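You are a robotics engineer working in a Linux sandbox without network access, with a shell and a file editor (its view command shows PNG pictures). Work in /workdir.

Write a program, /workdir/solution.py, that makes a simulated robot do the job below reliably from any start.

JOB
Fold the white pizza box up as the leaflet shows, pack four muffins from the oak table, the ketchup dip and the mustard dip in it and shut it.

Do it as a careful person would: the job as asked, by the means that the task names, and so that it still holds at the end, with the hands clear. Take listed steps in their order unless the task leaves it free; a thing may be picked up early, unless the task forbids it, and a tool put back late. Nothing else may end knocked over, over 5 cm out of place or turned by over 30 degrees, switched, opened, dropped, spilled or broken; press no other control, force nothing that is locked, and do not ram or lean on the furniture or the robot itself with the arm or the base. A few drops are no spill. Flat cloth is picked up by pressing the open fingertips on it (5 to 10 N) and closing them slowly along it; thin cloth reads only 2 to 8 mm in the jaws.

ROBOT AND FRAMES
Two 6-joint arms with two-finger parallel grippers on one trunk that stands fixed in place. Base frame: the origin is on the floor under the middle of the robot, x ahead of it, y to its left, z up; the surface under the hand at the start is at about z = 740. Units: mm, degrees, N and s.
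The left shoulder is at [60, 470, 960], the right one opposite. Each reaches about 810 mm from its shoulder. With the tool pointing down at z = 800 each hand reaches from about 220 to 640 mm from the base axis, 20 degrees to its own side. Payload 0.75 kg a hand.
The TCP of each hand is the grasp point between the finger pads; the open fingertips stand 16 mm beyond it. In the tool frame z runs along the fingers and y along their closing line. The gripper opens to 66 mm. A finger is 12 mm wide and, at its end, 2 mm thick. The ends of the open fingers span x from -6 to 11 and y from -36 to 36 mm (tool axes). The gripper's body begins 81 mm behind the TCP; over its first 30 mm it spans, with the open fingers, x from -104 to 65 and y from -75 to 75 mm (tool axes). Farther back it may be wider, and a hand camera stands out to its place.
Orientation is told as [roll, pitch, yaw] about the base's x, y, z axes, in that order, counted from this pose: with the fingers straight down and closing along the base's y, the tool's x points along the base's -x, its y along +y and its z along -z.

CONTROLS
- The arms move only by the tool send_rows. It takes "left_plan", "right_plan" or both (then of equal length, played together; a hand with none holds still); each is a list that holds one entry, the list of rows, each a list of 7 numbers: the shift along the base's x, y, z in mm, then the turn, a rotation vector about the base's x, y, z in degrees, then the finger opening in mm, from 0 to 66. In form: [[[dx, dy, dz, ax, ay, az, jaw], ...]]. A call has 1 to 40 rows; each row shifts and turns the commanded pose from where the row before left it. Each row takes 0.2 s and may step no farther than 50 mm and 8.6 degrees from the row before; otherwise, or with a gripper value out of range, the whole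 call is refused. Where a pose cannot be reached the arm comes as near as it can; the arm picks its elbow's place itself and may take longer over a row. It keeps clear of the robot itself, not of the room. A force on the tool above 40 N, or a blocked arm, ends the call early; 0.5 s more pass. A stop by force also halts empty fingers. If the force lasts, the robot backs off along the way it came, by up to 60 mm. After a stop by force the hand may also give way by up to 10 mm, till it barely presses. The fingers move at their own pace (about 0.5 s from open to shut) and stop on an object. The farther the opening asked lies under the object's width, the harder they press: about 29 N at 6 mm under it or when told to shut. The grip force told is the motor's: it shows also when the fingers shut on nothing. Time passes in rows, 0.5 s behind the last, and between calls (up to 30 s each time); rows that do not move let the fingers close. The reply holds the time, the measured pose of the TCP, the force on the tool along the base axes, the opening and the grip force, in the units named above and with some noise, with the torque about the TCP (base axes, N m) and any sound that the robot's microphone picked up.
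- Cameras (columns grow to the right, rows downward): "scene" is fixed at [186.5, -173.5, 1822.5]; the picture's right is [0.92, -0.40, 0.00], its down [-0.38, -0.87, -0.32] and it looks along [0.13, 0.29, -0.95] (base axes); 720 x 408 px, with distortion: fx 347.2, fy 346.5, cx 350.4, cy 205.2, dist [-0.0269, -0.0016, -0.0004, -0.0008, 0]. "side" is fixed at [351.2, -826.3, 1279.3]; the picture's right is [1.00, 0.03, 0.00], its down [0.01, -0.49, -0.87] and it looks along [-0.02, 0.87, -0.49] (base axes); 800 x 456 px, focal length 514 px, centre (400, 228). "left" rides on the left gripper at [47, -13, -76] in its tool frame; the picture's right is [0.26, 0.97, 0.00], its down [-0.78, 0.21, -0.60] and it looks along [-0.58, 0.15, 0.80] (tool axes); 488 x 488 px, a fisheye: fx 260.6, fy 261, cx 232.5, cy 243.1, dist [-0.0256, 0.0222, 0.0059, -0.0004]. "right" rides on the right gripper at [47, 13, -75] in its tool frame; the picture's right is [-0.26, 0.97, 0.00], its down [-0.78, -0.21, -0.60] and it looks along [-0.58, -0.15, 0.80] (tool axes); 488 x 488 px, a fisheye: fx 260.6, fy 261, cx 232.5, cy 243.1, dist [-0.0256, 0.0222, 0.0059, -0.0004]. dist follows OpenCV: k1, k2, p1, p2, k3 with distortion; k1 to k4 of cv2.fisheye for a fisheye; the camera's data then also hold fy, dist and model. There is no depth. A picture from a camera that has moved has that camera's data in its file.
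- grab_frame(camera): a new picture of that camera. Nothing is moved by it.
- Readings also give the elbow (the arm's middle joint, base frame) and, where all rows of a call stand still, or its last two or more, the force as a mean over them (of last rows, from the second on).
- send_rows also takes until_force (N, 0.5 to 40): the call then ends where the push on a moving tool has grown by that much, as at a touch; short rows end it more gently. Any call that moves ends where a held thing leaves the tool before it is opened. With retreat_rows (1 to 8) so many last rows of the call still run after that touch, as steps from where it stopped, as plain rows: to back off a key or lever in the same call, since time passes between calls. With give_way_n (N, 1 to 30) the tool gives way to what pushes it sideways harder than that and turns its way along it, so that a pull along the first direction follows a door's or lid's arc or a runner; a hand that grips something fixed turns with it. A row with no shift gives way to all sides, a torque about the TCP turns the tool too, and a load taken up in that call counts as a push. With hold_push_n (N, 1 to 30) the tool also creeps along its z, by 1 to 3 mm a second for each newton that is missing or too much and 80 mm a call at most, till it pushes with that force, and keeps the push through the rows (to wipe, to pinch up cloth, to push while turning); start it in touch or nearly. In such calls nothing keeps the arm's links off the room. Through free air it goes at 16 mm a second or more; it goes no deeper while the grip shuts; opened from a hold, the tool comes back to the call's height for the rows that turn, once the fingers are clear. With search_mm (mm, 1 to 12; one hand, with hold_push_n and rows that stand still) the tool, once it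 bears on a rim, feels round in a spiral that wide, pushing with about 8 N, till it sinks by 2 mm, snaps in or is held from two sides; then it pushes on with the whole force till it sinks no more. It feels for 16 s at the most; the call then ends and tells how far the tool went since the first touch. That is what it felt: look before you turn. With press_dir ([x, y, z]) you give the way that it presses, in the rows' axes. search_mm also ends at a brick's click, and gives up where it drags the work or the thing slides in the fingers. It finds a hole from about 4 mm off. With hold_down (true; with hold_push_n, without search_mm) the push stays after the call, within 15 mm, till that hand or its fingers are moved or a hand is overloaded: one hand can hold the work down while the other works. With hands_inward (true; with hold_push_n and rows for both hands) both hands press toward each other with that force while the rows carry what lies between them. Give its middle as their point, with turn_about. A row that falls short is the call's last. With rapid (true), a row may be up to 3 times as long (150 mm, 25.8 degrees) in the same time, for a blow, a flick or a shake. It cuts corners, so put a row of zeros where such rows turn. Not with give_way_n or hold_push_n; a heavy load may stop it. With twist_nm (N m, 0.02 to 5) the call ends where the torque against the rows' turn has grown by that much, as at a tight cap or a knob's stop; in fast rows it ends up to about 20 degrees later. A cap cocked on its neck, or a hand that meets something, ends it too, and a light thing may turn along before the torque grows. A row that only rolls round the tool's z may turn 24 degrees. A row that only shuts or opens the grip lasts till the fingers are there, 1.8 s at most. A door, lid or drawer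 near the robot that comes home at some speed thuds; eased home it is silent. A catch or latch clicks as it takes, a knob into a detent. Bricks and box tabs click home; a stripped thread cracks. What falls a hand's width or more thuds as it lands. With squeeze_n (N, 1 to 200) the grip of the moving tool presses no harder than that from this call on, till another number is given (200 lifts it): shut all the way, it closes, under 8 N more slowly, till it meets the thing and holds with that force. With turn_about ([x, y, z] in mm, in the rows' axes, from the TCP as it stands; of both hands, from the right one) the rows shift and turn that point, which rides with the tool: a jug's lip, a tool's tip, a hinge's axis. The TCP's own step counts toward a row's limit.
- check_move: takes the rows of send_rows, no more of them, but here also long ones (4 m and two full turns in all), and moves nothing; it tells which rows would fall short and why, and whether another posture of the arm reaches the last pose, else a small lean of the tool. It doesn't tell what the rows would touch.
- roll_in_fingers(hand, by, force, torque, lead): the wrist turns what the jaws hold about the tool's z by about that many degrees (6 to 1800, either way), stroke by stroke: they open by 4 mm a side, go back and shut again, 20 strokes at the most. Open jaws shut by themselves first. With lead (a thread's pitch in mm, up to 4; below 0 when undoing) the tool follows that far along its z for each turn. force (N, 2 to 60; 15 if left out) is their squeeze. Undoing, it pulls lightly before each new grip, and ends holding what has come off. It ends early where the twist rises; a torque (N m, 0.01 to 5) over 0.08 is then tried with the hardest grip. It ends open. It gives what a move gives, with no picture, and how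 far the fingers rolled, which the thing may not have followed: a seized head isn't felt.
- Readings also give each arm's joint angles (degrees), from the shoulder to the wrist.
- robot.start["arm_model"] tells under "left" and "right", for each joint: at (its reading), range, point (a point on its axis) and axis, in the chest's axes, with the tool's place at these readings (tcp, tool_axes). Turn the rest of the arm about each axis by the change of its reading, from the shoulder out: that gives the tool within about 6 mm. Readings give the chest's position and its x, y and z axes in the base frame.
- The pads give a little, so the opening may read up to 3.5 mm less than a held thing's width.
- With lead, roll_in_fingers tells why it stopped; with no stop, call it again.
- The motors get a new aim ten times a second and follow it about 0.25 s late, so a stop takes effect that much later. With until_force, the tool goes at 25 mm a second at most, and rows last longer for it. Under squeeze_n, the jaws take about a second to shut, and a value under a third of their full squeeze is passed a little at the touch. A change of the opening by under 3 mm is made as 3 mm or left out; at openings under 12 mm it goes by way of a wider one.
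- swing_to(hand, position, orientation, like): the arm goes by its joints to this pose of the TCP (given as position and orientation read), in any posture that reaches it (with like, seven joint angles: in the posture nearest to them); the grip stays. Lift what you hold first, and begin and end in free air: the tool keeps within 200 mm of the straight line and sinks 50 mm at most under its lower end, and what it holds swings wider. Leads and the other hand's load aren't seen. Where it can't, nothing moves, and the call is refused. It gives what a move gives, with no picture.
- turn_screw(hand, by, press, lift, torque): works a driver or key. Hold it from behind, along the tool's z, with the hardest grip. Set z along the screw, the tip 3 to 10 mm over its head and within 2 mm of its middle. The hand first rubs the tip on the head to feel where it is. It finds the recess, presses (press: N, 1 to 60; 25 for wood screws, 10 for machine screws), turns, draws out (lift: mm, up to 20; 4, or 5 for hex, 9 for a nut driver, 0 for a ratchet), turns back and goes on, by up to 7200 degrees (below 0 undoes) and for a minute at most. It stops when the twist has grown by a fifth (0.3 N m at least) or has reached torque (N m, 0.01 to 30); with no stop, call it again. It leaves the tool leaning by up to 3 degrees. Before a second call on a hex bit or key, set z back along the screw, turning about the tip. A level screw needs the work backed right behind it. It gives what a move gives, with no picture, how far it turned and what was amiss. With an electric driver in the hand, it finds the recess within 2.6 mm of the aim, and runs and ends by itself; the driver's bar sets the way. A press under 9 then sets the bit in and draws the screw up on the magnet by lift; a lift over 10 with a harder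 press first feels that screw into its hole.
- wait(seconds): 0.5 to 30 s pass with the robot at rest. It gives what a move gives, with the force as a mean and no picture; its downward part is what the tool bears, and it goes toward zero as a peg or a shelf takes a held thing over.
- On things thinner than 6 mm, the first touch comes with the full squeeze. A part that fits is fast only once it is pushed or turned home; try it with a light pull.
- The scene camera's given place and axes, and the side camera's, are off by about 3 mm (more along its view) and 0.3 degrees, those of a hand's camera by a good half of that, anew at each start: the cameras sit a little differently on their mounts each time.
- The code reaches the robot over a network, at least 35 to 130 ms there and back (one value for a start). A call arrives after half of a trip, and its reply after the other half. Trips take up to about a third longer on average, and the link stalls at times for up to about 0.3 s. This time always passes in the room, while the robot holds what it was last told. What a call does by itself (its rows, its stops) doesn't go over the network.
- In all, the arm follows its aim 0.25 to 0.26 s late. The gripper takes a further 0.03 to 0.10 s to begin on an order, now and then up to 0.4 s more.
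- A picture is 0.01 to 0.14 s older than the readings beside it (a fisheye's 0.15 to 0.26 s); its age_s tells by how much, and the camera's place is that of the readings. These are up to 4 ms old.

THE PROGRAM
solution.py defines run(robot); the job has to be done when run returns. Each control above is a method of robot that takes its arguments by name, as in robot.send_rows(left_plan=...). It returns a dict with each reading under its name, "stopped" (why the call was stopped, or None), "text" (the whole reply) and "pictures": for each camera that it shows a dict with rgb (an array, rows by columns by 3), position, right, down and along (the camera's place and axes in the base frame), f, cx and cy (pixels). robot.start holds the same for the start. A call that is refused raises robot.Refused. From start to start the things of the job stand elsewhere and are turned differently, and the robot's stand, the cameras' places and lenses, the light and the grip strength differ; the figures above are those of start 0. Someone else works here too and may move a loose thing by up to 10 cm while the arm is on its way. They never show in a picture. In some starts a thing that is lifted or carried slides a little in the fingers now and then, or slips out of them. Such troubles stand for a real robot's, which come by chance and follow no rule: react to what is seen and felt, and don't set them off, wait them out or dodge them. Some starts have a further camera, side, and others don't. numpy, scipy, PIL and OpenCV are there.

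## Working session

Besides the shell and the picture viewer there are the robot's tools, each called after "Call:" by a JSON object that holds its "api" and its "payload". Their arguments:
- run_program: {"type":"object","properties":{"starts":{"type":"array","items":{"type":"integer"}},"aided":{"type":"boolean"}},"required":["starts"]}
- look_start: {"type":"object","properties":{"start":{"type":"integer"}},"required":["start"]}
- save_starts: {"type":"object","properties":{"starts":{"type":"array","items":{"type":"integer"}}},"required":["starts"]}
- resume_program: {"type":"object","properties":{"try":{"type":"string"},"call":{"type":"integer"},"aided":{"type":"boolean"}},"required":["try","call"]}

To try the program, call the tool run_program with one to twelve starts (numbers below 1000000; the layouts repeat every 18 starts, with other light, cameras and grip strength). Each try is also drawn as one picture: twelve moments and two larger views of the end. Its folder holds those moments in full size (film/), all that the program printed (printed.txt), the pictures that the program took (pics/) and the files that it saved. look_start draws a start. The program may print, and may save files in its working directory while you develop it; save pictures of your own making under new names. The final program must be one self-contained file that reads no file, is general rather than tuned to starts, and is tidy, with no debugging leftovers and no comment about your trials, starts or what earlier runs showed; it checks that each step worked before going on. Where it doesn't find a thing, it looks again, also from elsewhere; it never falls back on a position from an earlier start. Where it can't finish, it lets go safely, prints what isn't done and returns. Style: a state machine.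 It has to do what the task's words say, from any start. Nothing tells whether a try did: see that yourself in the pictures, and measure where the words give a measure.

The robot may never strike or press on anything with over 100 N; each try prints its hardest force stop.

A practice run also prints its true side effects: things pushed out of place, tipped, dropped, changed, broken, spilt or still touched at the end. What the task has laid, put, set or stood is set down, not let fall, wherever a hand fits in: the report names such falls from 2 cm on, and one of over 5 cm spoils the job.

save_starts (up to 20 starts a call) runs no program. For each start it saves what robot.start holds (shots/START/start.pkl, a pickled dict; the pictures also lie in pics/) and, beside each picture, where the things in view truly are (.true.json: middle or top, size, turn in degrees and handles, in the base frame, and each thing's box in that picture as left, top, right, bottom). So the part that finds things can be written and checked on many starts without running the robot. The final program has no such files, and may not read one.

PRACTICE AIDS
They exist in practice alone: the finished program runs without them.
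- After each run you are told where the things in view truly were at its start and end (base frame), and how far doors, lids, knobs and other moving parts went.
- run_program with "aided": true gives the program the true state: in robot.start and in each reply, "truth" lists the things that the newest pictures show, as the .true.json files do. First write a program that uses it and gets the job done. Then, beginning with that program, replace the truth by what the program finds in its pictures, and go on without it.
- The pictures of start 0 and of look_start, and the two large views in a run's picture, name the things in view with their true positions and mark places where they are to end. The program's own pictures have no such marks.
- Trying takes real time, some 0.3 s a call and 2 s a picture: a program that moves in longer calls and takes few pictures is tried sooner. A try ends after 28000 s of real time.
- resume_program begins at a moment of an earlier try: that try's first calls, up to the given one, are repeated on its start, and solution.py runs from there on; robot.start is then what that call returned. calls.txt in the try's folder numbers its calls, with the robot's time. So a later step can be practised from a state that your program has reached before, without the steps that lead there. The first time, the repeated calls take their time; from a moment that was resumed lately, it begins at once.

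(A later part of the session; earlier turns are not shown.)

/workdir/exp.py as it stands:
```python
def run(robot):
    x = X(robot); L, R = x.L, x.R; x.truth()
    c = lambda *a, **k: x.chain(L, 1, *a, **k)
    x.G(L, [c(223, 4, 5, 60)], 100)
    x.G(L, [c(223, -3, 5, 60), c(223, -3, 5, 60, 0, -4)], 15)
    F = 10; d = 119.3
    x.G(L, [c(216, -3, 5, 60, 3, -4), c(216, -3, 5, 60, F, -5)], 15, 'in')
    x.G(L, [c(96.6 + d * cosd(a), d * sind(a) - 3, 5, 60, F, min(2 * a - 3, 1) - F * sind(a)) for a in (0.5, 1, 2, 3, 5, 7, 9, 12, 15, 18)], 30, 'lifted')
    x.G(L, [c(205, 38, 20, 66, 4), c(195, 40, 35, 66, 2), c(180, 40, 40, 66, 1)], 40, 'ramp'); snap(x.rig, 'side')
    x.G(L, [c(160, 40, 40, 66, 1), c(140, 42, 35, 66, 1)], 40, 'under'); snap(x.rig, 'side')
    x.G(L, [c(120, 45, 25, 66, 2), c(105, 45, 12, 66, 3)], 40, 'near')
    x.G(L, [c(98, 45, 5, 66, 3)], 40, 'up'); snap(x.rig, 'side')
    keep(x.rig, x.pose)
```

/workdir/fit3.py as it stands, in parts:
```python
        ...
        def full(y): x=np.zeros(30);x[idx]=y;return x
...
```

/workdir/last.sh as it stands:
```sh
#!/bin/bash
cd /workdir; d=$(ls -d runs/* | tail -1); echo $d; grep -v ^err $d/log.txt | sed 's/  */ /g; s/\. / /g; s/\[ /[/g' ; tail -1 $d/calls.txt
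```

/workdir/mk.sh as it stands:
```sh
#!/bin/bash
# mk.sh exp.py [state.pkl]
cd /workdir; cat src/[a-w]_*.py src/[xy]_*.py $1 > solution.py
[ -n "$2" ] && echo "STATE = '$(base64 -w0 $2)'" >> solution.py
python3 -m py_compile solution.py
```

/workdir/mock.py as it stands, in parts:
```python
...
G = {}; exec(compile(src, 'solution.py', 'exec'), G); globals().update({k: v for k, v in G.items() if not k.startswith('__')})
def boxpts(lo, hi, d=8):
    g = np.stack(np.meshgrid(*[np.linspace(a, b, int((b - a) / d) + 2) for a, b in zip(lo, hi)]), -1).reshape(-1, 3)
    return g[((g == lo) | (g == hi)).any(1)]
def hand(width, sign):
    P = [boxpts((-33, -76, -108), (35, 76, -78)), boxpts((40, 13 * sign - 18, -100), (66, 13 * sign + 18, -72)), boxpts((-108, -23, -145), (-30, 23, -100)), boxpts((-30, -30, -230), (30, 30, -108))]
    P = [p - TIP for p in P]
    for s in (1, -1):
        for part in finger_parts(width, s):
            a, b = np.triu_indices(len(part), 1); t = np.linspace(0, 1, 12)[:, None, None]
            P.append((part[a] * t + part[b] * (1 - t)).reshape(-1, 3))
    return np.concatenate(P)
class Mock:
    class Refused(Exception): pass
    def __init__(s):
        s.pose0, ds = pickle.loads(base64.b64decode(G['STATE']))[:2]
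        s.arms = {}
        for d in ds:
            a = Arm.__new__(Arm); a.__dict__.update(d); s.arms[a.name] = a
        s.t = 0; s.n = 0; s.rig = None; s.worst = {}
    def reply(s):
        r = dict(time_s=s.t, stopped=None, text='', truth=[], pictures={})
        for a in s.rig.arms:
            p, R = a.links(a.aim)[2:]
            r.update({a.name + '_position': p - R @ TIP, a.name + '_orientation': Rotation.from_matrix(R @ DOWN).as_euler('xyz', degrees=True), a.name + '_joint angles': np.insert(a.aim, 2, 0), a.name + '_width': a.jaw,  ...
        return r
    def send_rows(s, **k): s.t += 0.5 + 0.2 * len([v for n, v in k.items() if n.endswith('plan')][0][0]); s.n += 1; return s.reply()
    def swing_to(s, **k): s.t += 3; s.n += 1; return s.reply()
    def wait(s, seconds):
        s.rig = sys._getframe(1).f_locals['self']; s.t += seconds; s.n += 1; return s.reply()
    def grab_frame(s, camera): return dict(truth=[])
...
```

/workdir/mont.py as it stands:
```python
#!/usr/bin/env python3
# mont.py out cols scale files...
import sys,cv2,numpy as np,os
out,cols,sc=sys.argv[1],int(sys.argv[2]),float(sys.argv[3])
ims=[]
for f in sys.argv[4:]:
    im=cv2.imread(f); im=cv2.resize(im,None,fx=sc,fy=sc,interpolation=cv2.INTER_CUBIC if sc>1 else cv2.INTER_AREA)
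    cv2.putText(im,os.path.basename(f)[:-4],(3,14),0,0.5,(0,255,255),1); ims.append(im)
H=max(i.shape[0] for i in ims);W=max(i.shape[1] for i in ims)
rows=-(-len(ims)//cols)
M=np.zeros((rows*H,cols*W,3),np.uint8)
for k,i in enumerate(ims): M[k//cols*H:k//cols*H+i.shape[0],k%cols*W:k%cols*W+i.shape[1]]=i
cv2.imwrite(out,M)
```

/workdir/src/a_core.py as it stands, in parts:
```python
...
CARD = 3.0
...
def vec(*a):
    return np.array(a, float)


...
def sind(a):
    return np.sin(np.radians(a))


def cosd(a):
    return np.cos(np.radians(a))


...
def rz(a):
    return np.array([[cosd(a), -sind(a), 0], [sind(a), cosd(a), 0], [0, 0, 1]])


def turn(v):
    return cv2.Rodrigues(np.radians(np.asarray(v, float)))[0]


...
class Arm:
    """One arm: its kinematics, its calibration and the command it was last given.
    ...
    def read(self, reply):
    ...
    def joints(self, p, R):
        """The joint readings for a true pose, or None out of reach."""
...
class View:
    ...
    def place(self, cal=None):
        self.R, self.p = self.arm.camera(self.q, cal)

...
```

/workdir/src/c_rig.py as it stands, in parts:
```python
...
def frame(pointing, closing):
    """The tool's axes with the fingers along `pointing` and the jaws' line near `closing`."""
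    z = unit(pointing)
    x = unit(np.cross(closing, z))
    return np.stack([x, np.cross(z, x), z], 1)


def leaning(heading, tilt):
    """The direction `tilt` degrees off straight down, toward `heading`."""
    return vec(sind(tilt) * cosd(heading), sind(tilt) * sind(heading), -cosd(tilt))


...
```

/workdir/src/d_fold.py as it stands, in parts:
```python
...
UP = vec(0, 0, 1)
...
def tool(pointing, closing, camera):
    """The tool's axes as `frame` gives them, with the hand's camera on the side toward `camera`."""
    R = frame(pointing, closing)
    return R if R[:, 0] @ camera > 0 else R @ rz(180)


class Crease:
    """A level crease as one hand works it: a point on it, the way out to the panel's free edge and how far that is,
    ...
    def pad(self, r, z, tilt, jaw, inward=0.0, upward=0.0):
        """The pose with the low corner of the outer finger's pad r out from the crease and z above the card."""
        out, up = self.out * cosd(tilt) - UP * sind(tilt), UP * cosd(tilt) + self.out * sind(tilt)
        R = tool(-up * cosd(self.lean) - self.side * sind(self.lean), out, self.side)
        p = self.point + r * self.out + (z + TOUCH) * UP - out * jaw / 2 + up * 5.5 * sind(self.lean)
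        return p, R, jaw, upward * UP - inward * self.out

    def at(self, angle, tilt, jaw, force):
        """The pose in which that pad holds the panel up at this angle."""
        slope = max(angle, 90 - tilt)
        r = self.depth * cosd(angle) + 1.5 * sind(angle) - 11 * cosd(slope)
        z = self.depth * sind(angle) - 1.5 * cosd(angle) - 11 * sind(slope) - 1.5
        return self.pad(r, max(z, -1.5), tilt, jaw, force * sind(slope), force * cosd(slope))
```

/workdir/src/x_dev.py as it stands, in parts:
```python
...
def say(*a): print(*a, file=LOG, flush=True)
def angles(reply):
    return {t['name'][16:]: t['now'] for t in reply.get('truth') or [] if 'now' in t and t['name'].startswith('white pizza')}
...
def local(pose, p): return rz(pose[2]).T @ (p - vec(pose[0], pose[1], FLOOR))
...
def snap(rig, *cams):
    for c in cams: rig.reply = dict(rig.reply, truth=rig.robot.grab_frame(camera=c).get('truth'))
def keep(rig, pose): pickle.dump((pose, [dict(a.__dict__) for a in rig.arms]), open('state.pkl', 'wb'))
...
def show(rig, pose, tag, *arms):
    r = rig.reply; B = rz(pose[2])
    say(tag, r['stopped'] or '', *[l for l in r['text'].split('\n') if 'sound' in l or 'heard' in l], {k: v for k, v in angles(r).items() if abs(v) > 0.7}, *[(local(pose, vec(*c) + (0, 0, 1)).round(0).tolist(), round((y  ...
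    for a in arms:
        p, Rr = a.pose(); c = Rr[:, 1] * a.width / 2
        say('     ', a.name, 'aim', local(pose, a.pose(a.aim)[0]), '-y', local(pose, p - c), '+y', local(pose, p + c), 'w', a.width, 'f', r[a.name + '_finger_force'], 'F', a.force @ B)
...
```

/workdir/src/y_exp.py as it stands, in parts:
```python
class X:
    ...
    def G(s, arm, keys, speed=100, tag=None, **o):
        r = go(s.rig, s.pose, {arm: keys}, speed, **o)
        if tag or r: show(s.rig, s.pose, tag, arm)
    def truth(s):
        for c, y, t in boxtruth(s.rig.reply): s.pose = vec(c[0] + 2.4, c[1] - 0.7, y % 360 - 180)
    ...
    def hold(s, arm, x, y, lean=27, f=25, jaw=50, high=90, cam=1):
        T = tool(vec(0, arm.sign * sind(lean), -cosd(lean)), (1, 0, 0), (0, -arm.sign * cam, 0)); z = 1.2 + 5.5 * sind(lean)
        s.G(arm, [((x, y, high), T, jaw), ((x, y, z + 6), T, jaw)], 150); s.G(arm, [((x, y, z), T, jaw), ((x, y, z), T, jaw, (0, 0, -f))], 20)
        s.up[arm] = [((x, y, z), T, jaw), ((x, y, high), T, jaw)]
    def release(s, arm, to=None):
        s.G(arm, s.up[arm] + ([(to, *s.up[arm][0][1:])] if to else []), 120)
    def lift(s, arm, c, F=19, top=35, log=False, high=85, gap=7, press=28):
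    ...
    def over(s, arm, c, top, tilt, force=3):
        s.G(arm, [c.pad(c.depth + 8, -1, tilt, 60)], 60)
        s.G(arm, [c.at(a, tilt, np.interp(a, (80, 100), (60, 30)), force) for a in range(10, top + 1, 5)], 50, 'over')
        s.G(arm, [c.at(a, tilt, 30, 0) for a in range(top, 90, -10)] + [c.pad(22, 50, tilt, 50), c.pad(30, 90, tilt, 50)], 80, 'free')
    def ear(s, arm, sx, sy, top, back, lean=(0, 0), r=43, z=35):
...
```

```bash
cd /workdir; cat > src/b_box.py <<'E'


# --------------------------------------------------------- the folded box

def mirrored(half):
    return half + [(-x, y) for x, y in half[::-1]]


# Panel: its parent, a point on its crease, the way out from the crease, and its outline on the flat blank.
PANELS = {
    "bottom": (None, (0, 0), (0, 1), mirrored([(91.5, 96.6), (91.5, -96.6)])),
    "front": ("bottom", (0, 96.6), (0, 1), mirrored([(93.2, 153.7), (93.2, 96.6)])),
    "rim": ("front", (0, 153.7), (0, 1), mirrored([(88.9, 160.3), (88.9, 153.7)])),
    "inner": ("rim", (0, 160.3), (0, 1), mirrored([(86.1, 215.9), (88.9, 160.3)])),
    "back": ("bottom", (0, -96.6), (0, -1), mirrored([(92, -96.6), (92, -153.4)])),
    "lid": ("back", (0, -153.4), (0, -1), mirrored([(86.8, -153.4), (86.8, -336.8)])),
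    "flap": ("lid", (0, -336.8), (0, -1), mirrored([(82.2, -336.8), (70.6, -384.8)])),
}
for s in (1, -1):
    PANELS["side", s] = ("bottom", (91.5 * s, 0), (s, 0),
                         [(x * s, y) for x, y in ((91.5, 93.6), (148.8, 93.6), (148.8, -93.6), (91.5, -93.6))])
    PANELS["wing", s] = ("lid", (86.8 * s, 0), (s, 0),
                         [(x * s, y) for x, y in ((86.8, -161), (98, -162.6), (106, -168), (118, -182), (136, -213.6),
                                                  (136, -310.8), (86.8, -329.7))])
    for t in (1, -1):
        PANELS["ear", s, t] = (("side", s), (0, 93.3 * t), (0, t),
                               [(x * s, y * t) for x, y in ((94.8, 93.3), (94.8, 153.6), (136.7, 153.6), (146.8, 133.4),
                                                            (146.8, 93.3))])


def folded(name, angles, P):
    """Where points of one panel, given on the flat blank, lie when the creases stand at these angles."""
    P = np.asarray(P, float)
    while name != "bottom":
        parent, point, out, _ = PANELS[name]
        pivot = vec(*point, -CARD / 2)
        P = (P - pivot) @ turn(angles.get(name, 0) * vec(out[1], -out[0], 0)).T + pivot
        name = parent
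    return P
E
cat > clr.py <<'E'
"""Clearance helpers: exec after the sources."""
import pickle, sys, glob, os
src = ''.join(open(f).read() for f in sorted(glob.glob('/workdir/src/[a-w]_*.py')))
exec(src)
from scipy.spatial import cKDTree
m = open('/workdir/mock.py').read(); exec(m[m.index('def boxpts'):m.index('class Mock')])
np.set_printoptions(precision=1, suppress=True, linewidth=200)
def ideal():
    out = []
    for d in pickle.load(open('/workdir/runs/037_start4/state.pkl', 'rb'))[1]:
        a = Arm.__new__(Arm); a.__dict__.update(d); a.cal = np.zeros(18); out.append(a)
    return out
def cloud(angles, skip=()):
    out = []
    for n, (_, _, _, poly) in PANELS.items():
        if n in skip: continue
        poly = np.array(poly, np.float32); lo, hi = poly.min(0), poly.max(0)
        g = np.stack(np.meshgrid(*[np.linspace(a, b, int((b - a) / 4) + 2) for a, b in zip(lo, hi)]), -1).reshape(-1, 2)
        g = g[[cv2.pointPolygonTest(poly, (float(x), float(y)), True) > -0.5 for x, y in g]]
        out.append(folded(n, angles, np.c_[g, np.full(len(g), -1.5)]))
    return np.concatenate(out)
def hp(arm, key): return hand(key[2], arm.sign) @ key[1].T + key[0]
def gap(A, B): return round(float(cKDTree(A).query(B)[0].min()), 1)
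def q_of(arm, key, pose): 
    return arm.joints(place(pose, key[0]), rz(pose[2]) @ key[1])
def chain(sy, y, z, tilt, jaw, x=0, cam=-1):
    out = vec(0, sy, 0); n = out * cosd(tilt) - UP * sind(tilt)
    return (vec(x, sy * y, z + 1) - n * jaw / 2, tool(-out * sind(tilt) - UP * cosd(tilt), n, (cam, 0, 0)), jaw)
L, R = ideal()
E
cat > tmp/c1.py <<'E'
exec(open('/workdir/clr.py').read())
ang = {('side', s): 70 for s in (1, -1)}; ang.update({('ear', s, t): 80 for s in (1, -1) for t in (1, -1)})
C = cloud(ang, ('bottom',))
pose = (385, 0, 0)
K = [chain(1, 98, 45, 5, 66), chain(1, 121, 25, 0, 66), chain(1, 60, 65, 0, 0), chain(1, 98, 20, 0, 10)]
res = []
for y in (-30, -45, -60, -75):
  for lean in (10, 20, 30, 40):
    for hd in (90, 60, 30):
      for roll in (0, 90, 180, 270):
        T = frame(leaning(hd, lean), rz(hd) @ (0, 1, 0)) @ rz(roll)
        key = (vec(0, y, 4), T, 30)
        q = q_of(R, key, pose)
        if q is None: continue
        H = hp(R, key)
        res.append((min(gap(H, hp(L, k)) for k in K), gap(H[H[:, 2] > 20], C), y, lean, hd, roll, q.round()))
for r in sorted([r for r in res if r[1] > 8], key=lambda r: -r[0])[:20]: print(r)
E
python3 tmp/c1.py
```

```text
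(70.2, 20.4, -75, 40, 90, 90, array([ 38.,  40., 103.,  74.,  32., -26.]))
(70.2, 20.4, -75, 40, 90, 270, array([ 39.,  39., 105.,  76.,  31., 152.]))
(57.7, 16.2, -60, 40, 90, 90, array([ 39.,  41., 101.,  73.,  31., -23.]))
(57.7, 16.2, -60, 40, 90, 270, array([ 40.,  40., 103.,  75.,  31., 155.]))
(53.0, 20.0, -75, 30, 90, 90, array([41., 39., 99., 48., 30.,  1.]))
(40.0, 17.2, -60, 30, 90, 90, array([43., 40., 96., 46., 31.,  5.]))
(37.8, 10.5, -75, 10, 60, 180, array([ 50.,  40.,  90.,   3.,  40., 168.]))
(36.6, 10.4, -60, 20, 60, 180, array([ 50.,  38.,  96.,   8.,  26., 164.]))
(36.2, 8.7, -75, 10, 90, 180, array([ 47.,  42.,  87.,  10.,  45., 131.]))
(34.7, 9.3, -30, 40, 90, 90, array([ 42.,  43.,  96.,  69.,  30., -16.]))
(32.7, 21.2, -75, 20, 90, 90, array([44., 40., 92., 25., 36., 26.]))
(32.7, 21.2, -75, 20, 90, 270, array([  45.,   39.,   94.,   25.,   35., -154.]))
(29.1, 11.7, -30, 30, 60, 180, array([ 52.,  39.,  99.,  19.,  13., 155.]))
(29.0, 17.5, -75, 20, 30, 180, array([  54.,   37.,   98.,  -18.,   27., -141.]))
(28.4, 22.6, -60, 10, 60, 180, array([ 51.,  42.,  86.,   2.,  42., 169.]))
(28.1, 11.1, -45, 20, 90, 180, array([ 47.,  42.,  88.,  23.,  37., 120.]))
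(28.1, 20.8, -45, 20, 60, 180, array([ 51.,  40.,  93.,   6.,  27., 166.]))
(27.1, 14.9, -45, 30, 90, 90, array([44., 42., 93., 44., 31.,  8.]))
(26.5, 11.1, -60, 10, 90, 180, array([ 49.,  43.,  83.,   9.,  46., 133.]))
(21.4, 21.7, -75, 10, 90, 90, array([47., 43., 85.,  9., 46., 41.]))
```

```bash
cd /workdir; cat >> src/y_exp.py <<'E'
    def pin(s, arm, x, y, lean=35, f=20, high=100):
        T = tool(vec(0, arm.sign * sind(lean), -cosd(lean)), (0, 1, 0), (-1, 0, 0)); z = 2
        s.G(arm, [((x, y, high), T, 0), ((x, y, z + 6), T, 0)], 150); s.G(arm, [((x, y, z), T, 0), ((x, y, z), T, 0, (0, 0, -f))], 20)
        s.up[arm] = [((x, y, z), T, 0), ((x, y, high), T, 0)]
    def rise(s, arm, dz=100, jaw=None, to=None):
        p, R = arm.pose(arm.aim); p = local(s.pose, p); R = rz(s.pose[2]).T @ R; jaw = arm.jaw if jaw is None else jaw
        s.G(arm, [(p, R, jaw), (p + dz * UP, R, jaw)] + ([(to, R, jaw)] if to else []), 120)
E
python3 - <<'E'
s=open('exp.py').read()
s=s.replace("    c = lambda","    x.rise(R); x.pin(R, 0, -65); x.truth()\n    c = lambda")
open('exp.py','w').write(s)
E
./mk.sh exp.py runs/037_start4/state.pkl; python3 mock.py
```

```text
ok 12 calls 27 s
```

Call:
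{"api": "resume_program", "payload": {"try": "037_start4", "call": 101, "aided": true}}

```text
start 4: the program ran to its end; ended at 286 s after 15 calls; force stops 0; side effects: sale box is still touched; sale box front is still touched; picture: runs/038_start4/film.png
truly, at the start (base frame, mm): white pizza box middle [400.0, 115.0, 741.0], turned 175.0 degrees; muffin middle [606.0, 378.0, 756.0], turned 129.0 degrees; white pizza box inside top [400.0, 113.0, 743.0], turned 175.0 degrees; muffin middle [495.0, 370.0, 756.0], turned 60.0 degrees; muffin middle [330.0, 407.0, 756.0], turned -29.0 degrees; muffin middle [416.0, 418.0, 756.0], turned 14.0 degrees; ketchup dip middle [380.0, -469.0, 755.0], turned 65.0 degrees; mustard dip middle [643.0, -231.0, 755.0], turned -150.0 degrees; white pizza box inner wall middle [417.0, 303.0, 741.0], turned to -0.0 degrees (shut 90.0, open 0.0); white pizza box wall top middle [414.0, 271.0, 741.0], turned to -0.0 degrees (shut 90.0, open 0.0); white pizza box front wall middle [411.0, 240.0, 741.0], turned to -0.0 degrees (shut 90.0, open 0.0); white pizza box right front ear middle [291.0, 247.0, 741.0], turned to -0.0 degrees (shut 90.0, open 0.0); white pizza box right back ear middle [270.0, 3.0, 741.0], turned to 0.0 degrees (shut 90.0, open 0.0); white pizza box right lid wing middle [270.0, -124.0, 741.0], turned to 0.0 degrees (shut 90.0, open 0.0); white pizza box left front ear middle [530.0, 227.0, 741.0], turned to -0.0 degrees (shut 90.0, open 0.0); white pizza box back wall middle [389.0, -10.0, 741.0], turned to -0.0 degrees (shut 90.0, open 0.0)
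truly, at the end (base frame, mm): white pizza box middle [395.0, 30.0, 741.0], turned 178.0 degrees; muffin middle [606.0, 378.0, 756.0], turned 129.0 degrees; white pizza box inside top [395.0, 29.0, 743.0], turned 178.0 degrees; muffin middle [495.0, 370.0, 756.0], turned 60.0 degrees; muffin middle [330.0, 407.0, 756.0], turned -29.0 degrees; muffin middle [416.0, 418.0, 756.0], turned 14.0 degrees; ketchup dip middle [380.0, -469.0, 755.0], turned 65.0 degrees; mustard dip middle [643.0, -231.0, 755.0], turned -150.0 degrees; white pizza box wall top middle [398.0, 127.0, 802.0], turned to 1.2 degrees (shut 90.0, open 0.0); white pizza box inner wall middle [398.0, 126.0, 833.0], turned to 1.2 degrees (shut 90.0, open 0.0); white pizza box front wall middle [398.0, 127.0, 770.0], turned to 89.9 degrees (shut 90.0, open 0.0); white pizza box back wall middle [391.0, -95.0, 741.0], turned to 0.1 degrees (shut 90.0, open 0.0); white pizza box left back ear middle [468.0, -70.0, 779.0], turned to 79.4 degrees (shut 90.0, open 0.0); white pizza box left front ear middle [473.0, 122.0, 779.0], turned to 89.7 degrees (shut 90.0, open 0.0); white pizza box right back ear middle [316.0, -66.0, 779.0], turned to 80.2 degrees (shut 90.0, open 0.0); white pizza box right front ear middle [322.0, 126.0, 779.0], turned to 89.7 degrees (shut 90.0, open 0.0)
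truly, parts that move: white pizza box inner wall turns from 90 (shut) to 0 (open) degrees: -0 at the start, -0 to 11.7 on the way, 1.2 at the end; white pizza box wall top turns from 90 (shut) to 0 (open) degrees: -0 at the start, -0 to 12.3 on the way, 1.2 at the end; white pizza box front wall turns from 90 (shut) to 0 (open) degrees: -0 at the start, -0.6 to 89.9 on the way, 89.9 at the end; white pizza box right front ear turns from 90 (shut) to 0 (open) degrees: -0 at the start, -0.9 to 144.6 on the way, 89.7 at the end; white pizza box right back ear turns from 90 (shut) to 0 (open) degrees: 0 at the start, 0 to 80.3 on the way, 80.2 at the end; white pizza box right lid wing turns from 90 (shut) to 0 (open) degrees: 0 at the start, 0 to 0.3 on the way, 0.3 at the end; white pizza box left front ear turns from 90 (shut) to 0 (open) degrees: -0 at the start, -1.1 to 144.2 on the way, 89.7 at the end; white pizza box back wall turns from 90 (shut) to 0 (open) degrees: -0 at the start, -2.1 to 0.2 on the way, 0.1 at the end
```

```bash
cd /workdir; ./last.sh; python3 mont.py tmp/m.png 2 0.8 $(ls runs/038_start4/pics/*side.png | tail -3)
```

```text
runs/038_start4
in {'left back ear': 79.4, 'right back ear': 80.2, 'left front ear': 75.1, 'right front ear': 75.1} ([-2.0, 1.0, -1.0], 0, 0)
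 left aim [-0 186.1 0.6] -y [0.1 154.4 3.8] +y [-0.4 215.7 -1.5] w 61.6 f 5.9 F [-7.9 14.1 8.2]
lifted {'inner wall': 11.7, 'wall top': 12.3, 'front wall': 7.0, 'left back ear': 79.4, 'right back ear': 80.2, 'left front ear': 75.1, 'right front ear': 75.0} ([-2.0, -0.0, -1.0], -1, 0)
 left aim [0 180.2 37.5] -y [0.9 145.6 40.6] +y [0.8 206.5 34.9] w 61.2 f 4.5 F [-1.3 9.5 -3.3]
ramp {'inner wall': 11.2, 'wall top': 12.1, 'left back ear': 79.4, 'front wall': 16.4, 'right back ear': 80.2, 'left front ear': 75.1, 'right front ear': 75.0} ([-2.0, -0.0, -1.0], -1, 0)
 left aim [0 154.7 62.2] -y [1.9 136.2 80 ] +y [1.7 186.2 39.1] w 64.6 f 1.9 F [-0.5 7 5.1]
under {'inner wall': 3.2, 'wall top': 4.8, 'front wall': 44.4, 'left back ear': 79.4, 'left front ear': 75.1, 'right back ear': 80.2, 'right front ear': 75.0} ([-2.0, -0.0, -1.0], -1, 0)
 left aim [-0 113 61.9] -y [1.5 89 79 ] +y [1.4 141.5 42.1] w 64.2 f 1.6 F [-5.9 7.6 2.6]
near {'wall top': 1.4, 'inner wall': 1.2, 'front wall': 81.1, 'left back ear': 79.4, 'left front ear': 85.6, 'right back ear': 80.2, 'right front ear': 85.6} ([-2.0, -1.0, -1.0], -1, 0)
 left aim [-0 72.7 52.9] -y [2.3 41.7 60.8] +y [2.4 104.4 47 ] w 64.2 f 1.5 F [-5.8 9 2.4]
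up {'wall top': 1.2, 'inner wall': 1.2, 'front wall': 89.9, 'left back ear': 79.4, 'left front ear': 89.7, 'right back ear': 80.2, 'right front ear': 89.7} ([-2.0, -1.0, -1.0], -1, 0)
 left aim [-0 65.1 48.9] -y [2.2 32.8 53.6] +y [2.3 96.8 47.6] w 64.2 f 1.2 F [-6.4 11.3 1.8]
116 285.7 s grab_frame
```

```bash
cd /workdir
cat > exp.py <<'E'
def run(robot):
    x = X(robot); L, R = x.L, x.R; x.truth()
    c = lambda *a, **k: x.chain(L, 1, *a, **k)
    def ci(y, z, tilt, jaw, **k): return c(y + jaw * cosd(tilt), z - jaw * sind(tilt), tilt, jaw, **k)
    x.G(L, [c(102, 60, 10, 66), c(100, 95, 20, 66, 1)], 50, 'high')
    x.G(L, [c(94 - 40 * sind(b) + 2 * cosd(b), 58 + 40 * cosd(b) + 2 * sind(b), 20 - b / 4, 66 - b / 3, 2 * cosd(b), -3 * sind(b)) for b in (15, 30, 45)], 40, 'b45')
    x.G(L, [c(94 - 40 * sind(b) + 2 * cosd(b), 58 + 40 * cosd(b) + 2 * sind(b), 20 - b / 4, 66 - b / 3, 2 * cosd(b), -3 * sind(b)) for b in (60, 75, 85)], 40, 'b85'); snap(x.rig, 'side')
    x.G(L, [c(55, 63, -5, 4, 0, -3), ci(55, 63, -10, 4, fz=-3), ci(55, 63, -10, 48, fz=-3), ci(55, 62, 18, 48, fz=-3)], 25, 'swap'); snap(x.rig, 'side')
    x.G(L, [ci(56, 50, 15, 45, fz=-3), ci(61, 36, 10, 39, fz=-3)], 25, 'b120'); snap(x.rig, 'side')
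    x.G(L, [ci(70, 26, 5, 29, fz=-3)], 25, 'b145')
    x.G(L, [ci(80, 22, 0, 19, fz=-1)], 25, 'b165')
    x.G(L, [ci(88.5, 22, 0, 10), ci(89.5, 22, 0, 6), ci(92, 22, 0, 0), ci(92, 22, 0, 0)], 15, 'pinch'); snap(x.rig, 'side')
    x.G(L, [ci(82, 22, 0, 20), ci(82, 22, 0, 20)], 15, 'open'); snap(x.rig, 'left')
    keep(x.rig, x.pose)
E
./mk.sh exp.py runs/038_start4/state.pkl; python3 mock.py
```

```text
ok 10 calls 16 s
```

Call:
{"api": "resume_program", "payload": {"try": "038_start4", "call": 116, "aided": true}}

```text
start 4: the program ran to its end; ended at 306 s after 15 calls; force stops 0; side effects: sale box is still touched; sale box front is still touched; sale box inner is still touched; picture: runs/039_start4/film.png
truly, at the start (base frame, mm): white pizza box middle [400.0, 115.0, 741.0], turned 175.0 degrees; muffin middle [606.0, 378.0, 756.0], turned 129.0 degrees; white pizza box inside top [400.0, 113.0, 743.0], turned 175.0 degrees; muffin middle [495.0, 370.0, 756.0], turned 60.0 degrees; muffin middle [330.0, 407.0, 756.0], turned -29.0 degrees; muffin middle [416.0, 418.0, 756.0], turned 14.0 degrees; ketchup dip middle [380.0, -469.0, 755.0], turned 65.0 degrees; mustard dip middle [643.0, -231.0, 755.0], turned -150.0 degrees; white pizza box inner wall middle [417.0, 303.0, 741.0], turned to -0.0 degrees (shut 90.0, open 0.0); white pizza box wall top middle [414.0, 271.0, 741.0], turned to -0.0 degrees (shut 90.0, open 0.0); white pizza box front wall middle [411.0, 240.0, 741.0], turned to -0.0 degrees (shut 90.0, open 0.0); white pizza box right front ear middle [291.0, 247.0, 741.0], turned to -0.0 degrees (shut 90.0, open 0.0); white pizza box right back ear middle [270.0, 3.0, 741.0], turned to 0.0 degrees (shut 90.0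, open 0.0); white pizza box right lid wing middle [270.0, -124.0, 741.0], turned to 0.0 degrees (shut 90.0, open 0.0); white pizza box left front ear middle [530.0, 227.0, 741.0], turned to -0.0 degrees (shut 90.0, open 0.0); white pizza box back wall middle [389.0, -10.0, 741.0], turned to -0.0 degrees (shut 90.0, open 0.0)
truly, at the end (base frame, mm): white pizza box middle [395.0, 30.0, 741.0], turned 178.0 degrees; muffin middle [606.0, 378.0, 756.0], turned 129.0 degrees; white pizza box inside top [395.0, 28.0, 743.0], turned 178.0 degrees; muffin middle [495.0, 370.0, 756.0], turned 60.0 degrees; muffin middle [330.0, 407.0, 756.0], turned -29.0 degrees; muffin middle [416.0, 418.0, 756.0], turned 14.0 degrees; ketchup dip middle [380.0, -469.0, 755.0], turned 65.0 degrees; mustard dip middle [643.0, -231.0, 755.0], turned -150.0 degrees; white pizza box wall top middle [398.0, 132.0, 801.0], turned to 26.0 degrees (shut 90.0, open 0.0); white pizza box front wall middle [398.0, 130.0, 770.0], turned to 82.9 degrees (shut 90.0, open 0.0); white pizza box inner wall middle [398.0, 121.0, 831.0], turned to 1.3 degrees (shut 90.0, open 0.0); white pizza box back wall middle [391.0, -96.0, 741.0], turned to 0.2 degrees (shut 90.0, open 0.0); white pizza box left front ear middle [476.0, 122.0, 780.0], turned to 86.7 degrees (shut 90.0, open 0.0); white pizza box left back ear middle [471.0, -71.0, 780.0], turned to 79.4 degrees (shut 90.0, open 0.0); white pizza box right front ear middle [319.0, 127.0, 780.0], turned to 86.7 degrees (shut 90.0, open 0.0); white pizza box right back ear middle [313.0, -66.0, 780.0], turned to 80.2 degrees (shut 90.0, open 0.0)
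truly, parts that move: white pizza box inner wall turns from 90 (shut) to 0 (open) degrees: -0 at the start, -2.2 to 13.6 on the way, 1.3 at the end; white pizza box wall top turns from 90 (shut) to 0 (open) degrees: -0 at the start, -0 to 41.5 on the way, 26 at the end; white pizza box front wall turns from 90 (shut) to 0 (open) degrees: -0 at the start, -0 to 103.2 on the way, 82.9 at the end; white pizza box right front ear turns from 90 (shut) to 0 (open) degrees: -0 at the start, -0 to 134.2 on the way, 86.7 at the end; white pizza box right back ear turns from 90 (shut) to 0 (open) degrees: 0 at the start, 0 to 80.2 on the way, 80.2 at the end; white pizza box right lid wing turns from 90 (shut) to 0 (open) degrees: 0 at the start, 0 to 0 on the way, 0 at the end; white pizza box left front ear turns from 90 (shut) to 0 (open) degrees: -0 at the start, -0 to 134.2 on the way, 86.7 at the end; white pizza box back wall turns from 90 (shut) to 0 (open) degrees: -0 at the start, -0 to 0.3 on the way, 0.2 at the end
```

```bash
cd /workdir; ./last.sh; python3 mont.py tmp/m.png 2 0.8 $(ls runs/039_start4/pics/*side.png | tail -4)
```

```text
runs/039_start4
high {'inner wall': 2.2, 'wall top': 2.9, 'left back ear': 79.4, 'right back ear': 80.2, 'front wall': 86.9, 'left front ear': 88.2, 'right front ear': 88.2} ([-2.0, 1.0, -1.0], 0, 0)
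 left aim [-0 69 107.3] -y [1 40.6 116.2] +y [1.1 100.7 94.9] w 63.8 f 0.8 F [9.2 -5.8 -3.4]
b45 {'inner wall': 11.9, 'wall top': 14.1, 'left back ear': 79.4, 'right back ear': 80.2, 'front wall': 99.5, 'left front ear': 116.0, 'right front ear': 115.8} ([-2.0, 1.0, -1.0], 0, 0)
 left aim [0 41.9 92.6] -y [1.5 17.6 96.5] +y [1.3 67.5 88.8] w 50.5 f 1.3 F [-7.7 9.3 2.7]
b85 {'inner wall': 13.6, 'wall top': 41.2, 'left back ear': 79.4, 'front wall': 103.2, 'right back ear': 80.2, 'left front ear': 133.9, 'right front ear': 133.9} ([-2.0, 1.0, -1.0], 0, 0)
 left aim [0 35.5 64.1] -y [1.3 12.3 71.5] +y [1.4 49.9 71.6] w 37.6 f 0.1 F [-6.3 6.4 9.9]
swap {'wall top': 24.4, 'inner wall': 1.1, 'front wall': 81.5, 'left front ear': 85.2, 'left back ear': 79.4, 'right front ear': 85.2, 'right back ear': 80.2} ([-2.0, 1.0, -1.0], 0, 0)
 left aim [0 77.8 55.6] -y [0.6 59.2 58.5] +y [0.5 105.7 44.2] w 48.6 f 0.7 F [8.5 -5.1 -3.5]
b120 {'wall top': 25.1, 'front wall': 79.9, 'inner wall': 1.1, 'left front ear': 84.4, 'left back ear': 79.4, 'right front ear': 84.4, 'right back ear': 80.2} ([-2.0, 1.0, -1.0], 0, 0)
 left aim [0 80.2 33.6] -y [0.8 64.8 33.6] +y [0.6 103.4 26.9] w 39.1 f 0.6 F [-6.9 8.6 4.6]
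b145 {'front wall': 83.2, 'wall top': 24.4, 'left front ear': 86.6, 'left back ear': 79.4, 'right front ear': 86.7, 'right back ear': 80.2} ([-2.0, 1.0, -1.0], 0, 0)
 left aim [0 84.4 25.7] -y [1.6 71.9 29.8] +y [1.2 101.8 27.2] w 30.0 f 3.3 F [-8.9 11 11.3]
b165 {'front wall': 83.7, 'wall top': 26.6, 'inner wall': 1.2, 'left front ear': 87.7, 'left back ear': 79.4, 'right front ear': 87.7, 'right back ear': 80.2} ([-2.0, 1.0, -1.0], 0, 0)
 left aim [0 89.5 23 ] -y [1.9 81.9 27.4] +y [1.5 102 27.3] w 20.1 f 4.4 F [-9.4 11.9 11.5]
pinch {'wall top': 14.5, 'front wall': 89.3, 'inner wall': -2.2, 'left front ear': 91.9, 'left back ear': 79.4, 'right front ear': 91.9, 'right back ear': 80.2} ([-2.0, 1.0, -1.0], 0, 0)
 left aim [-0 92 23.] -y [2.8 90.9 30 ] +y [2.9 98.1 30 ] w 7.2 f 10.9 F [-10.7 13.1 3.5]
open {'wall top': 26.0, 'front wall': 82.9, 'inner wall': 1.3, 'left front ear': 86.7, 'left back ear': 79.4, 'right front ear': 86.7, 'right back ear': 80.2} ([-2.0, 1.0, -1.0], 0, 0)
 left aim [-0 92 23.] -y [3.3 82.5 30.6] +y [3.3 103 30.4] w 20.5 f 1.0 F [-6.9 6.3 3 ]
131 305.6 s grab_frame
```

```bash
cd /workdir
cat > exp.py <<'E'
def run(robot):
    x = X(robot); L, R = x.L, x.R; x.truth()
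    for c, tops in ((Crease((-91.5, -20), (-1, 0), 57.3, (0, -1), 10), (150, 160, 168, 175)), ):
        x.G(R, [c.pad(35, 90, 10, 30), c.at(65, 10, 30, 0)], 100)
        for top in tops:
            x.G(R, [c.at(a, 10, 30, 3) for a in (*range(80, top, 10), top, top)], 80, 'over %d' % top)
            x.G(R, [c.at(a, 10, 30, 0) for a in (*range(top, 60, -10), 60, 60)], 80, 'free')
    snap(x.rig, 'side'); keep(x.rig, x.pose)
E
./mk.sh exp.py runs/034_start4/state.pkl; python3 mock.py
```

```text
call 2 line [575, 694, 699] {'hands': np.float64(19.6)}
call 3 line [575, 694, 699] {'hands': np.float64(19.6)}
call 4 line [575, 694, 699] {'hands': np.float64(16.3)}
call 5 line [575, 694, 699] {'hands': np.float64(16.3)}
call 6 line [575, 694, 699] {'hands': np.float64(16.3)}
call 7 line [575, 694, 699] {'hands': np.float64(16.6)}
call 8 line [575, 694, 699] {'hands': np.float64(16.3)}
call 9 line [575, 694, 699] {'hands': np.float64(16.4)}
ok 10 calls 25 s
```

Call:
{"api": "resume_program", "payload": {"try": "034_start4", "call": 65, "aided": true}}

```text
start 4: the program ran to its end; ended at 174 s after 11 calls; force stops 1, the hardest at 40 N; side effects: sale box front is still touched; picture: runs/040_start4/film.png
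truly, at the start (base frame, mm): white pizza box middle [400.0, 115.0, 741.0], turned 175.0 degrees; muffin middle [606.0, 378.0, 756.0], turned 129.0 degrees; white pizza box inside top [400.0, 113.0, 743.0], turned 175.0 degrees; muffin middle [495.0, 370.0, 756.0], turned 60.0 degrees; muffin middle [330.0, 407.0, 756.0], turned -29.0 degrees; muffin middle [416.0, 418.0, 756.0], turned 14.0 degrees; ketchup dip middle [380.0, -469.0, 755.0], turned 65.0 degrees; mustard dip middle [643.0, -231.0, 755.0], turned -150.0 degrees; white pizza box inner wall middle [417.0, 303.0, 741.0], turned to -0.0 degrees (shut 90.0, open 0.0); white pizza box wall top middle [414.0, 271.0, 741.0], turned to -0.0 degrees (shut 90.0, open 0.0); white pizza box front wall middle [411.0, 240.0, 741.0], turned to -0.0 degrees (shut 90.0, open 0.0); white pizza box right front ear middle [291.0, 247.0, 741.0], turned to -0.0 degrees (shut 90.0, open 0.0); white pizza box right back ear middle [270.0, 3.0, 741.0], turned to 0.0 degrees (shut 90.0, open 0.0); white pizza box right lid wing middle [270.0, -124.0, 741.0], turned to 0.0 degrees (shut 90.0, open 0.0); white pizza box left front ear middle [530.0, 227.0, 741.0], turned to -0.0 degrees (shut 90.0, open 0.0); white pizza box back wall middle [389.0, -10.0, 741.0], turned to -0.0 degrees (shut 90.0, open 0.0)
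truly, at the end (base frame, mm): white pizza box middle [405.0, 40.0, 742.0], turned -179.0 degrees; muffin middle [606.0, 378.0, 756.0], turned 129.0 degrees; white pizza box inside top [405.0, 39.0, 743.0], turned -179.0 degrees; muffin middle [495.0, 370.0, 756.0], turned 60.0 degrees; muffin middle [330.0, 407.0, 756.0], turned -29.0 degrees; muffin middle [416.0, 418.0, 756.0], turned 14.0 degrees; ketchup dip middle [380.0, -469.0, 755.0], turned 65.0 degrees; mustard dip middle [643.0, -231.0, 755.0], turned -150.0 degrees; white pizza box front wall middle [403.0, 166.0, 741.0], turned to 0.0 degrees (shut 90.0, open 0.0); white pizza box wall top middle [402.0, 198.0, 742.0], turned to 0.6 degrees (shut 90.0, open 0.0); white pizza box right side middle [309.0, 38.0, 770.0], turned to 81.2 degrees (shut 90.0, open 0.0); white pizza box inner wall middle [401.0, 229.0, 742.0], turned to -0.0 degrees (shut 90.0, open 0.0); white pizza box right front ear middle [307.0, 161.0, 770.0], turned to -0.6 degrees (shut 90.0, open 0.0); white pizza box left front ear middle [505.0, 165.0, 768.0], turned to -1.1 degrees (shut 90.0, open 0.0); white pizza box right back ear middle [311.0, -84.0, 770.0], turned to -0.6 degrees (shut 90.0, open 0.0); white pizza box left side middle [507.0, 42.0, 768.0], turned to 69.3 degrees (shut 90.0, open 0.0)
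truly, parts that move: white pizza box inner wall turns from 90 (shut) to 0 (open) degrees: -0 at the start, -0 to -0 on the way, -0 at the end; white pizza box wall top turns from 90 (shut) to 0 (open) degrees: -0 at the start, -0 to 0.6 on the way, 0.6 at the end; white pizza box front wall turns from 90 (shut) to 0 (open) degrees: -0 at the start, -0.1 to -0 on the way, 0 at the end; white pizza box right front ear turns from 90 (shut) to 0 (open) degrees: -0 at the start, -9.9 to -0 on the way, -0.6 at the end; white pizza box right back ear turns from 90 (shut) to 0 (open) degrees: 0 at the start, -9.6 to 0 on the way, -0.6 at the end; white pizza box right lid wing turns from 90 (shut) to 0 (open) degrees: 0 at the start, 0 to 0 on the way, 0 at the end; white pizza box left front ear turns from 90 (shut) to 0 (open) degrees: -0 at the start, -1.2 to -0 on the way, -1.1 at the end; white pizza box back wall turns from 90 (shut) to 0 (open) degrees: -0 at the start, -0.1 to -0 on the way, -0.1 at the end
```

```bash
cd /workdir; ./last.sh
```

```text
runs/040_start4
over 150 {'right side': 140.3, 'right front ear': -6.1, 'left front ear': -1.2, 'right back ear': -5.6} ([-0.0, 2.0, -1.0], 0, 0)
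 right aim [-37.5 -20 27.5] -y [-24.8 -21.5 34.1] +y [-55.9 -21.6 28.8] w 31.5 f 2.0 F [-14.6 -19.9 14.4]
free {'right side': 75.3, 'left front ear': -1.2} ([-0.0, 2.0, 0.0], 0, 0)
 right aim [-104.9 -20 41.1] -y [-89.8 -21.4 44.9] +y [-119.7 -21.5 39.6] w 30.4 f 0.0 F [6.3 12.2 -3.3]
over 160 {'right side': 141.7, 'right front ear': -8.0, 'left front ear': -1.1, 'right back ear': -7.5} ([1.0, 4.0, -1.0], 1, 0)
 right aim [-33.9 -20 20.3] -y [-21.6 -19.4 34.7] +y [-52.3 -19.6 29.2] w 31.2 f 3.5 F [-14.1 -20.3 20.9]
free {'right side': 79.1, 'right front ear': -0.8, 'left front ear': -1.1, 'right back ear': -0.8} ([1.0, 4.0, -1.0], 1, 0)
 right aim [-104.9 -20 41.1] -y [-89.3 -21.5 43.4] +y [-119.2 -21.6 38.1] w 30.4 f 0.1 F [5.4 11.3 -2.8]
over 168 stopped in row 12 (right hand): the force on the tool passed its limit at 40 N (the readings are from after the stop); the commanded pose is now the measured one {'right side': 141.4, 'right front ear': -9.9, 'left front ear': -1.1, 'right back ear': -9.6} ([3.0, 6.0, -1.0], 1, 0)
 right aim [-35.4 -18.6 31.5] -y [-20.2 -18.4 34.2] +y [-50.6 -18.7 28.8] w 30.8 f 0.6 F [-2.8 -2.5 5.1]
free {'right side': 81.2, 'left front ear': -1.1, 'left side': 69.3} ([7.0, 6.0, 0.0], 2, 0)
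 right aim [-104.9 -20 41.1] -y [-87.4 -15 58.3] +y [-117.3 -14.8 52.5] w 30.4 f 0.1 F [6 12.1 -4.7]
over 175 {'right side': 81.2, 'left front ear': -1.1} ([7.0, 6.0, 0.0], 2, 0)
 right aim [-30.9 -20 8.6] -y [-13.6 -19.5 19.1] +y [-43.5 -19.4 13.5] w 30.4 f 0.1 F [-6 -9.7 2.8]
free {'right side': 81.2, 'left front ear': -1.1, 'left side': 69.3} ([7.0, 6.0, 0.0], 2, 0)
 right aim [-104.9 -20 41.1] -y [-86.5 -13.3 58.8] +y [-116.4 -13.2 53 ] w 30.4 f 0.1 F [5.8 11.9 -2.6]
76 174.0 s grab_frame
```

```bash
cd /workdir
cat > exp.py <<'E'
def run(robot):
    x = X(robot); L, R = x.L, x.R; x.truth()
    c = Crease((-91.5, -50), (-1, 0), 57.3, (0, -1), 10)
    x.G(R, [c.pad(35, 90, 10, 30), c.at(65, 10, 30, 0)], 100)
    def ang():
        for k in ('right', 'scene', 'side'):
            a = angles(x.rig.reply).get('right side')
            if a is not None: return a
            snap(x.rig, k)
    for top, wait in ((138, 0), (138, 0), (138, 0), (138, 0), (138, 20), (138, 0), (138, 30), (138, 0), (143, 0), (143, 0), (143, 0)):
        x.G(R, [c.at(a, 10, 30, 3) for a in (*range(80, top, 15), top, top)], 150); a = ang(); f = x.rig.reply['right_finger_force']
        if wait: x.rig.wait(wait)
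        f2 = x.rig.reply['right_finger_force']
        x.G(R, [c.at(a, 10, 30, 0) for a in (*range(top, 60, -15), 60, 60)], 150)
        say(top, wait, 'max', a, 'f', f, f2, 'set', ang(), 't', x.rig.reply['time_s'])
    x.rig.wait(30); say('later', ang())
    keep(x.rig, x.pose)
E
./mk.sh exp.py runs/034_start4/state.pkl
```

```text
(no output)
```

Call:
{"api": "resume_program", "payload": {"try": "034_start4", "call": 65, "aided": true}}

```text
start 4: the program ran to its end; ended at 276 s after 27 calls; force stops 0; side effects: sale box front is still touched; picture: runs/041_start4/film.png
truly, at the start (base frame, mm): white pizza box middle [400.0, 115.0, 741.0], turned 175.0 degrees; muffin middle [606.0, 378.0, 756.0], turned 129.0 degrees; white pizza box inside top [400.0, 113.0, 743.0], turned 175.0 degrees; muffin middle [495.0, 370.0, 756.0], turned 60.0 degrees; muffin middle [330.0, 407.0, 756.0], turned -29.0 degrees; muffin middle [416.0, 418.0, 756.0], turned 14.0 degrees; ketchup dip middle [380.0, -469.0, 755.0], turned 65.0 degrees; mustard dip middle [643.0, -231.0, 755.0], turned -150.0 degrees; white pizza box inner wall middle [417.0, 303.0, 741.0], turned to -0.0 degrees (shut 90.0, open 0.0); white pizza box wall top middle [414.0, 271.0, 741.0], turned to -0.0 degrees (shut 90.0, open 0.0); white pizza box front wall middle [411.0, 240.0, 741.0], turned to -0.0 degrees (shut 90.0, open 0.0); white pizza box right front ear middle [291.0, 247.0, 741.0], turned to -0.0 degrees (shut 90.0, open 0.0); white pizza box right back ear middle [270.0, 3.0, 741.0], turned to 0.0 degrees (shut 90.0, open 0.0); white pizza box right lid wing middle [270.0, -124.0, 741.0], turned to 0.0 degrees (shut 90.0, open 0.0); white pizza box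 left front ear middle [530.0, 227.0, 741.0], turned to -0.0 degrees (shut 90.0, open 0.0); white pizza box back wall middle [389.0, -10.0, 741.0], turned to -0.0 degrees (shut 90.0, open 0.0)
truly, at the end (base frame, mm): white pizza box middle [396.0, 36.0, 741.0], turned 179.0 degrees; muffin middle [606.0, 378.0, 756.0], turned 129.0 degrees; white pizza box inside top [396.0, 34.0, 743.0], turned 179.0 degrees; muffin middle [495.0, 370.0, 756.0], turned 60.0 degrees; muffin middle [330.0, 407.0, 756.0], turned -29.0 degrees; muffin middle [416.0, 418.0, 756.0], turned 14.0 degrees; ketchup dip middle [380.0, -469.0, 755.0], turned 65.0 degrees; mustard dip middle [643.0, -231.0, 755.0], turned -150.0 degrees; white pizza box front wall middle [397.0, 161.0, 741.0], turned to -0.1 degrees (shut 90.0, open 0.0); white pizza box wall top middle [398.0, 193.0, 741.0], turned to 0.6 degrees (shut 90.0, open 0.0); white pizza box inner wall middle [398.0, 224.0, 742.0], turned to -0.0 degrees (shut 90.0, open 0.0); white pizza box right side middle [301.0, 37.0, 770.0], turned to 83.0 degrees (shut 90.0, open 0.0); white pizza box right back ear middle [299.0, -86.0, 770.0], turned to -0.7 degrees (shut 90.0, open 0.0); white pizza box right front ear middle [302.0, 159.0, 770.0], turned to -0.7 degrees (shut 90.0, open 0.0); white pizza box left front ear middle [499.0, 157.0, 768.0], turned to -1.0 degrees (shut 90.0, open 0.0); white pizza box back wall middle [395.0, -90.0, 742.0], turned to -0.0 degrees (shut 90.0, open 0.0)
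truly, parts that move: white pizza box inner wall turns from 90 (shut) to 0 (open) degrees: -0 at the start, -0 to -0 on the way, -0 at the end; white pizza box wall top turns from 90 (shut) to 0 (open) degrees: -0 at the start, -0 to 0.6 on the way, 0.6 at the end; white pizza box front wall turns from 90 (shut) to 0 (open) degrees: -0 at the start, -0.1 to -0 on the way, -0.1 at the end; white pizza box right front ear turns from 90 (shut) to 0 (open) degrees: -0 at the start, -6.8 to -0 on the way, -0.7 at the end; white pizza box right back ear turns from 90 (shut) to 0 (open) degrees: 0 at the start, -7.1 to 0 on the way, -0.7 at the end; white pizza box right lid wing turns from 90 (shut) to 0 (open) degrees: 0 at the start, 0 to 0 on the way, 0 at the end; white pizza box left front ear turns from 90 (shut) to 0 (open) degrees: -0 at the start, -1.2 to -0 on the way, -1 at the end; white pizza box back wall turns from 90 (shut) to 0 (open) degrees: -0 at the start, -0 to -0 on the way, -0 at the end
```

```bash
cd /workdir; ./last.sh
```

```text
runs/041_start4
138 0 max 135.6 f 1.6 1.6 set 73.0 t 153.4
138 0 max 136.7 f 1.8 1.8 set 75.6 t 157.5
138 0 max 136.2 f 0.5 0.5 set 77.2 t 161.6
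138 0 max 136.9 f 0.6 0.6 set 78.4 t 165.6
138 20 max 136.9 f 1.8 1.5 set 83.0 t 190.3
138 0 max 136.4 f 1.6 1.6 set 83.0 t 194.3
138 30 max 136.5 f 1.0 1.1 set 83.0 t 229.0
138 0 max 135.3 f 0.7 0.7 set 83.0 t 233.0
143 0 max 139.4 f 2.0 2.0 set 83.1 t 237.3
143 0 max 138.8 f 1.4 1.4 set 83.1 t 241.5
143 0 max 138.6 f 2.0 2.0 set 83.1 t 245.8
later 83.0
92 276.4 s wait
```

```bash
cd /workdir
python3 - <<'E'
s=open('src/y_exp.py').read()
s=s.replace("""for a in range(10, top + 1, 5)], 50, 'over')""","""for a in range(10, top + 1, 5)] + [c.at(top, tilt, 30, 8)], 50, 'over'); s.rig.wait(20); show(s.rig, s.pose, 'held')""")
s+='''    def front(x):
        L, R = x.L, x.R
        c = lambda *a, **k: x.chain(L, 1, *a, **k)
        x.G(L, [c(223, 4, 5, 60)], 100)
        x.G(L, [c(223, -3, 5, 60), c(223, -3, 5, 60, 0, -4)], 15)
        F = 10; d = 119.3
        x.G(L, [c(216, -3, 5, 60, 3, -4), c(216, -3, 5, 60, F, -5)], 15)
        x.G(L, [c(96.6 + d * cosd(a), d * sind(a) - 3, 5, 60, F, min(2 * a - 3, 1) - F * sind(a)) for a in (0.5, 1, 2, 3, 5, 7, 9, 12, 15, 18)], 30, 'lifted')
        x.G(L, [c(205, 38, 20, 66, 4), c(195, 40, 35, 66, 2), c(180, 40, 40, 66, 1), c(160, 40, 40, 66, 1), c(140, 42, 35, 66, 1), c(120, 45, 25, 66, 2), c(105, 45, 12, 66, 3), c(98, 45, 5, 66, 3)], 40, 'up')
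'''
open('src/y_exp.py','w').write(s)
E
cat > exp.py <<'E'
def run(robot):
    x = X(robot); L, R = x.L, x.R
    x.G(L, [((125, 150, 110), tool((0, -.4, -1), (1, 0, 0), (0, 1, 0)), 50)])
    x.hold(R, -45, 30)
    x.lift(L, Crease((91.5, 40), (1, 0), 57.3, (0, 1), 27), F=17); x.truth()
    x.over(L, Crease((91.5, 75), (1, 0), 57.3, (0, 1), 30), 145, 10)
    x.release(R, (-125, -40, 90)); x.truth()
    x.hold(L, 35, 10, high=100)
    x.lift(R, Crease((-91.5, 0), (-1, 0), 57.3, (0, -1), 20), F=17, gap=3); x.truth()
    x.over(R, Crease((-91.5, -70), (-1, 0), 57.3, (0, -1), 15), 145, 10)
    x.release(L); x.truth(); x.hold(L, 0, 130)
    x.ear(R, -1, -1, 155, 90); x.truth()
    x.ear(R, 1, -1, 155, 90, lean=(0.1, 0.2))
    x.release(L); x.truth()
    x.hold(R, 0, -175, high=100, jaw=60)
    x.ear(L, -1, 1, 140, 80); x.truth()
    x.ear(L, 1, 1, 140, 80, lean=(0.1, 0)); x.truth()
    x.G(L, [x.chain(L, 1, 225, 100, 5, 60)])
    x.release(R); x.pin(R, 0, -65, f=25); x.truth()
    x.front()
    snap(x.rig, 'side'); keep(x.rig, x.pose)
E
./mk.sh exp.py runs/022_start4/state.pkl; python3 mock.py
```

```text
call 10 line [575, 694, 699, 724] {'hands': np.float64(17.0)}
call 12 line [575, 694, 699, 725] {'hands': np.float64(17.0)}
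call 18 line [575, 694, 715, 719] {'hands': np.float64(23.1)}
call 19 line [575, 694, 715, 720] {'hands': np.float64(23.3)}
call 22 line [575, 694, 699, 724] {'hands': np.float64(21.3)}
call 24 line [575, 694, 699, 725] {'hands': np.float64(21.4)}
ok 61 calls 224 s
```

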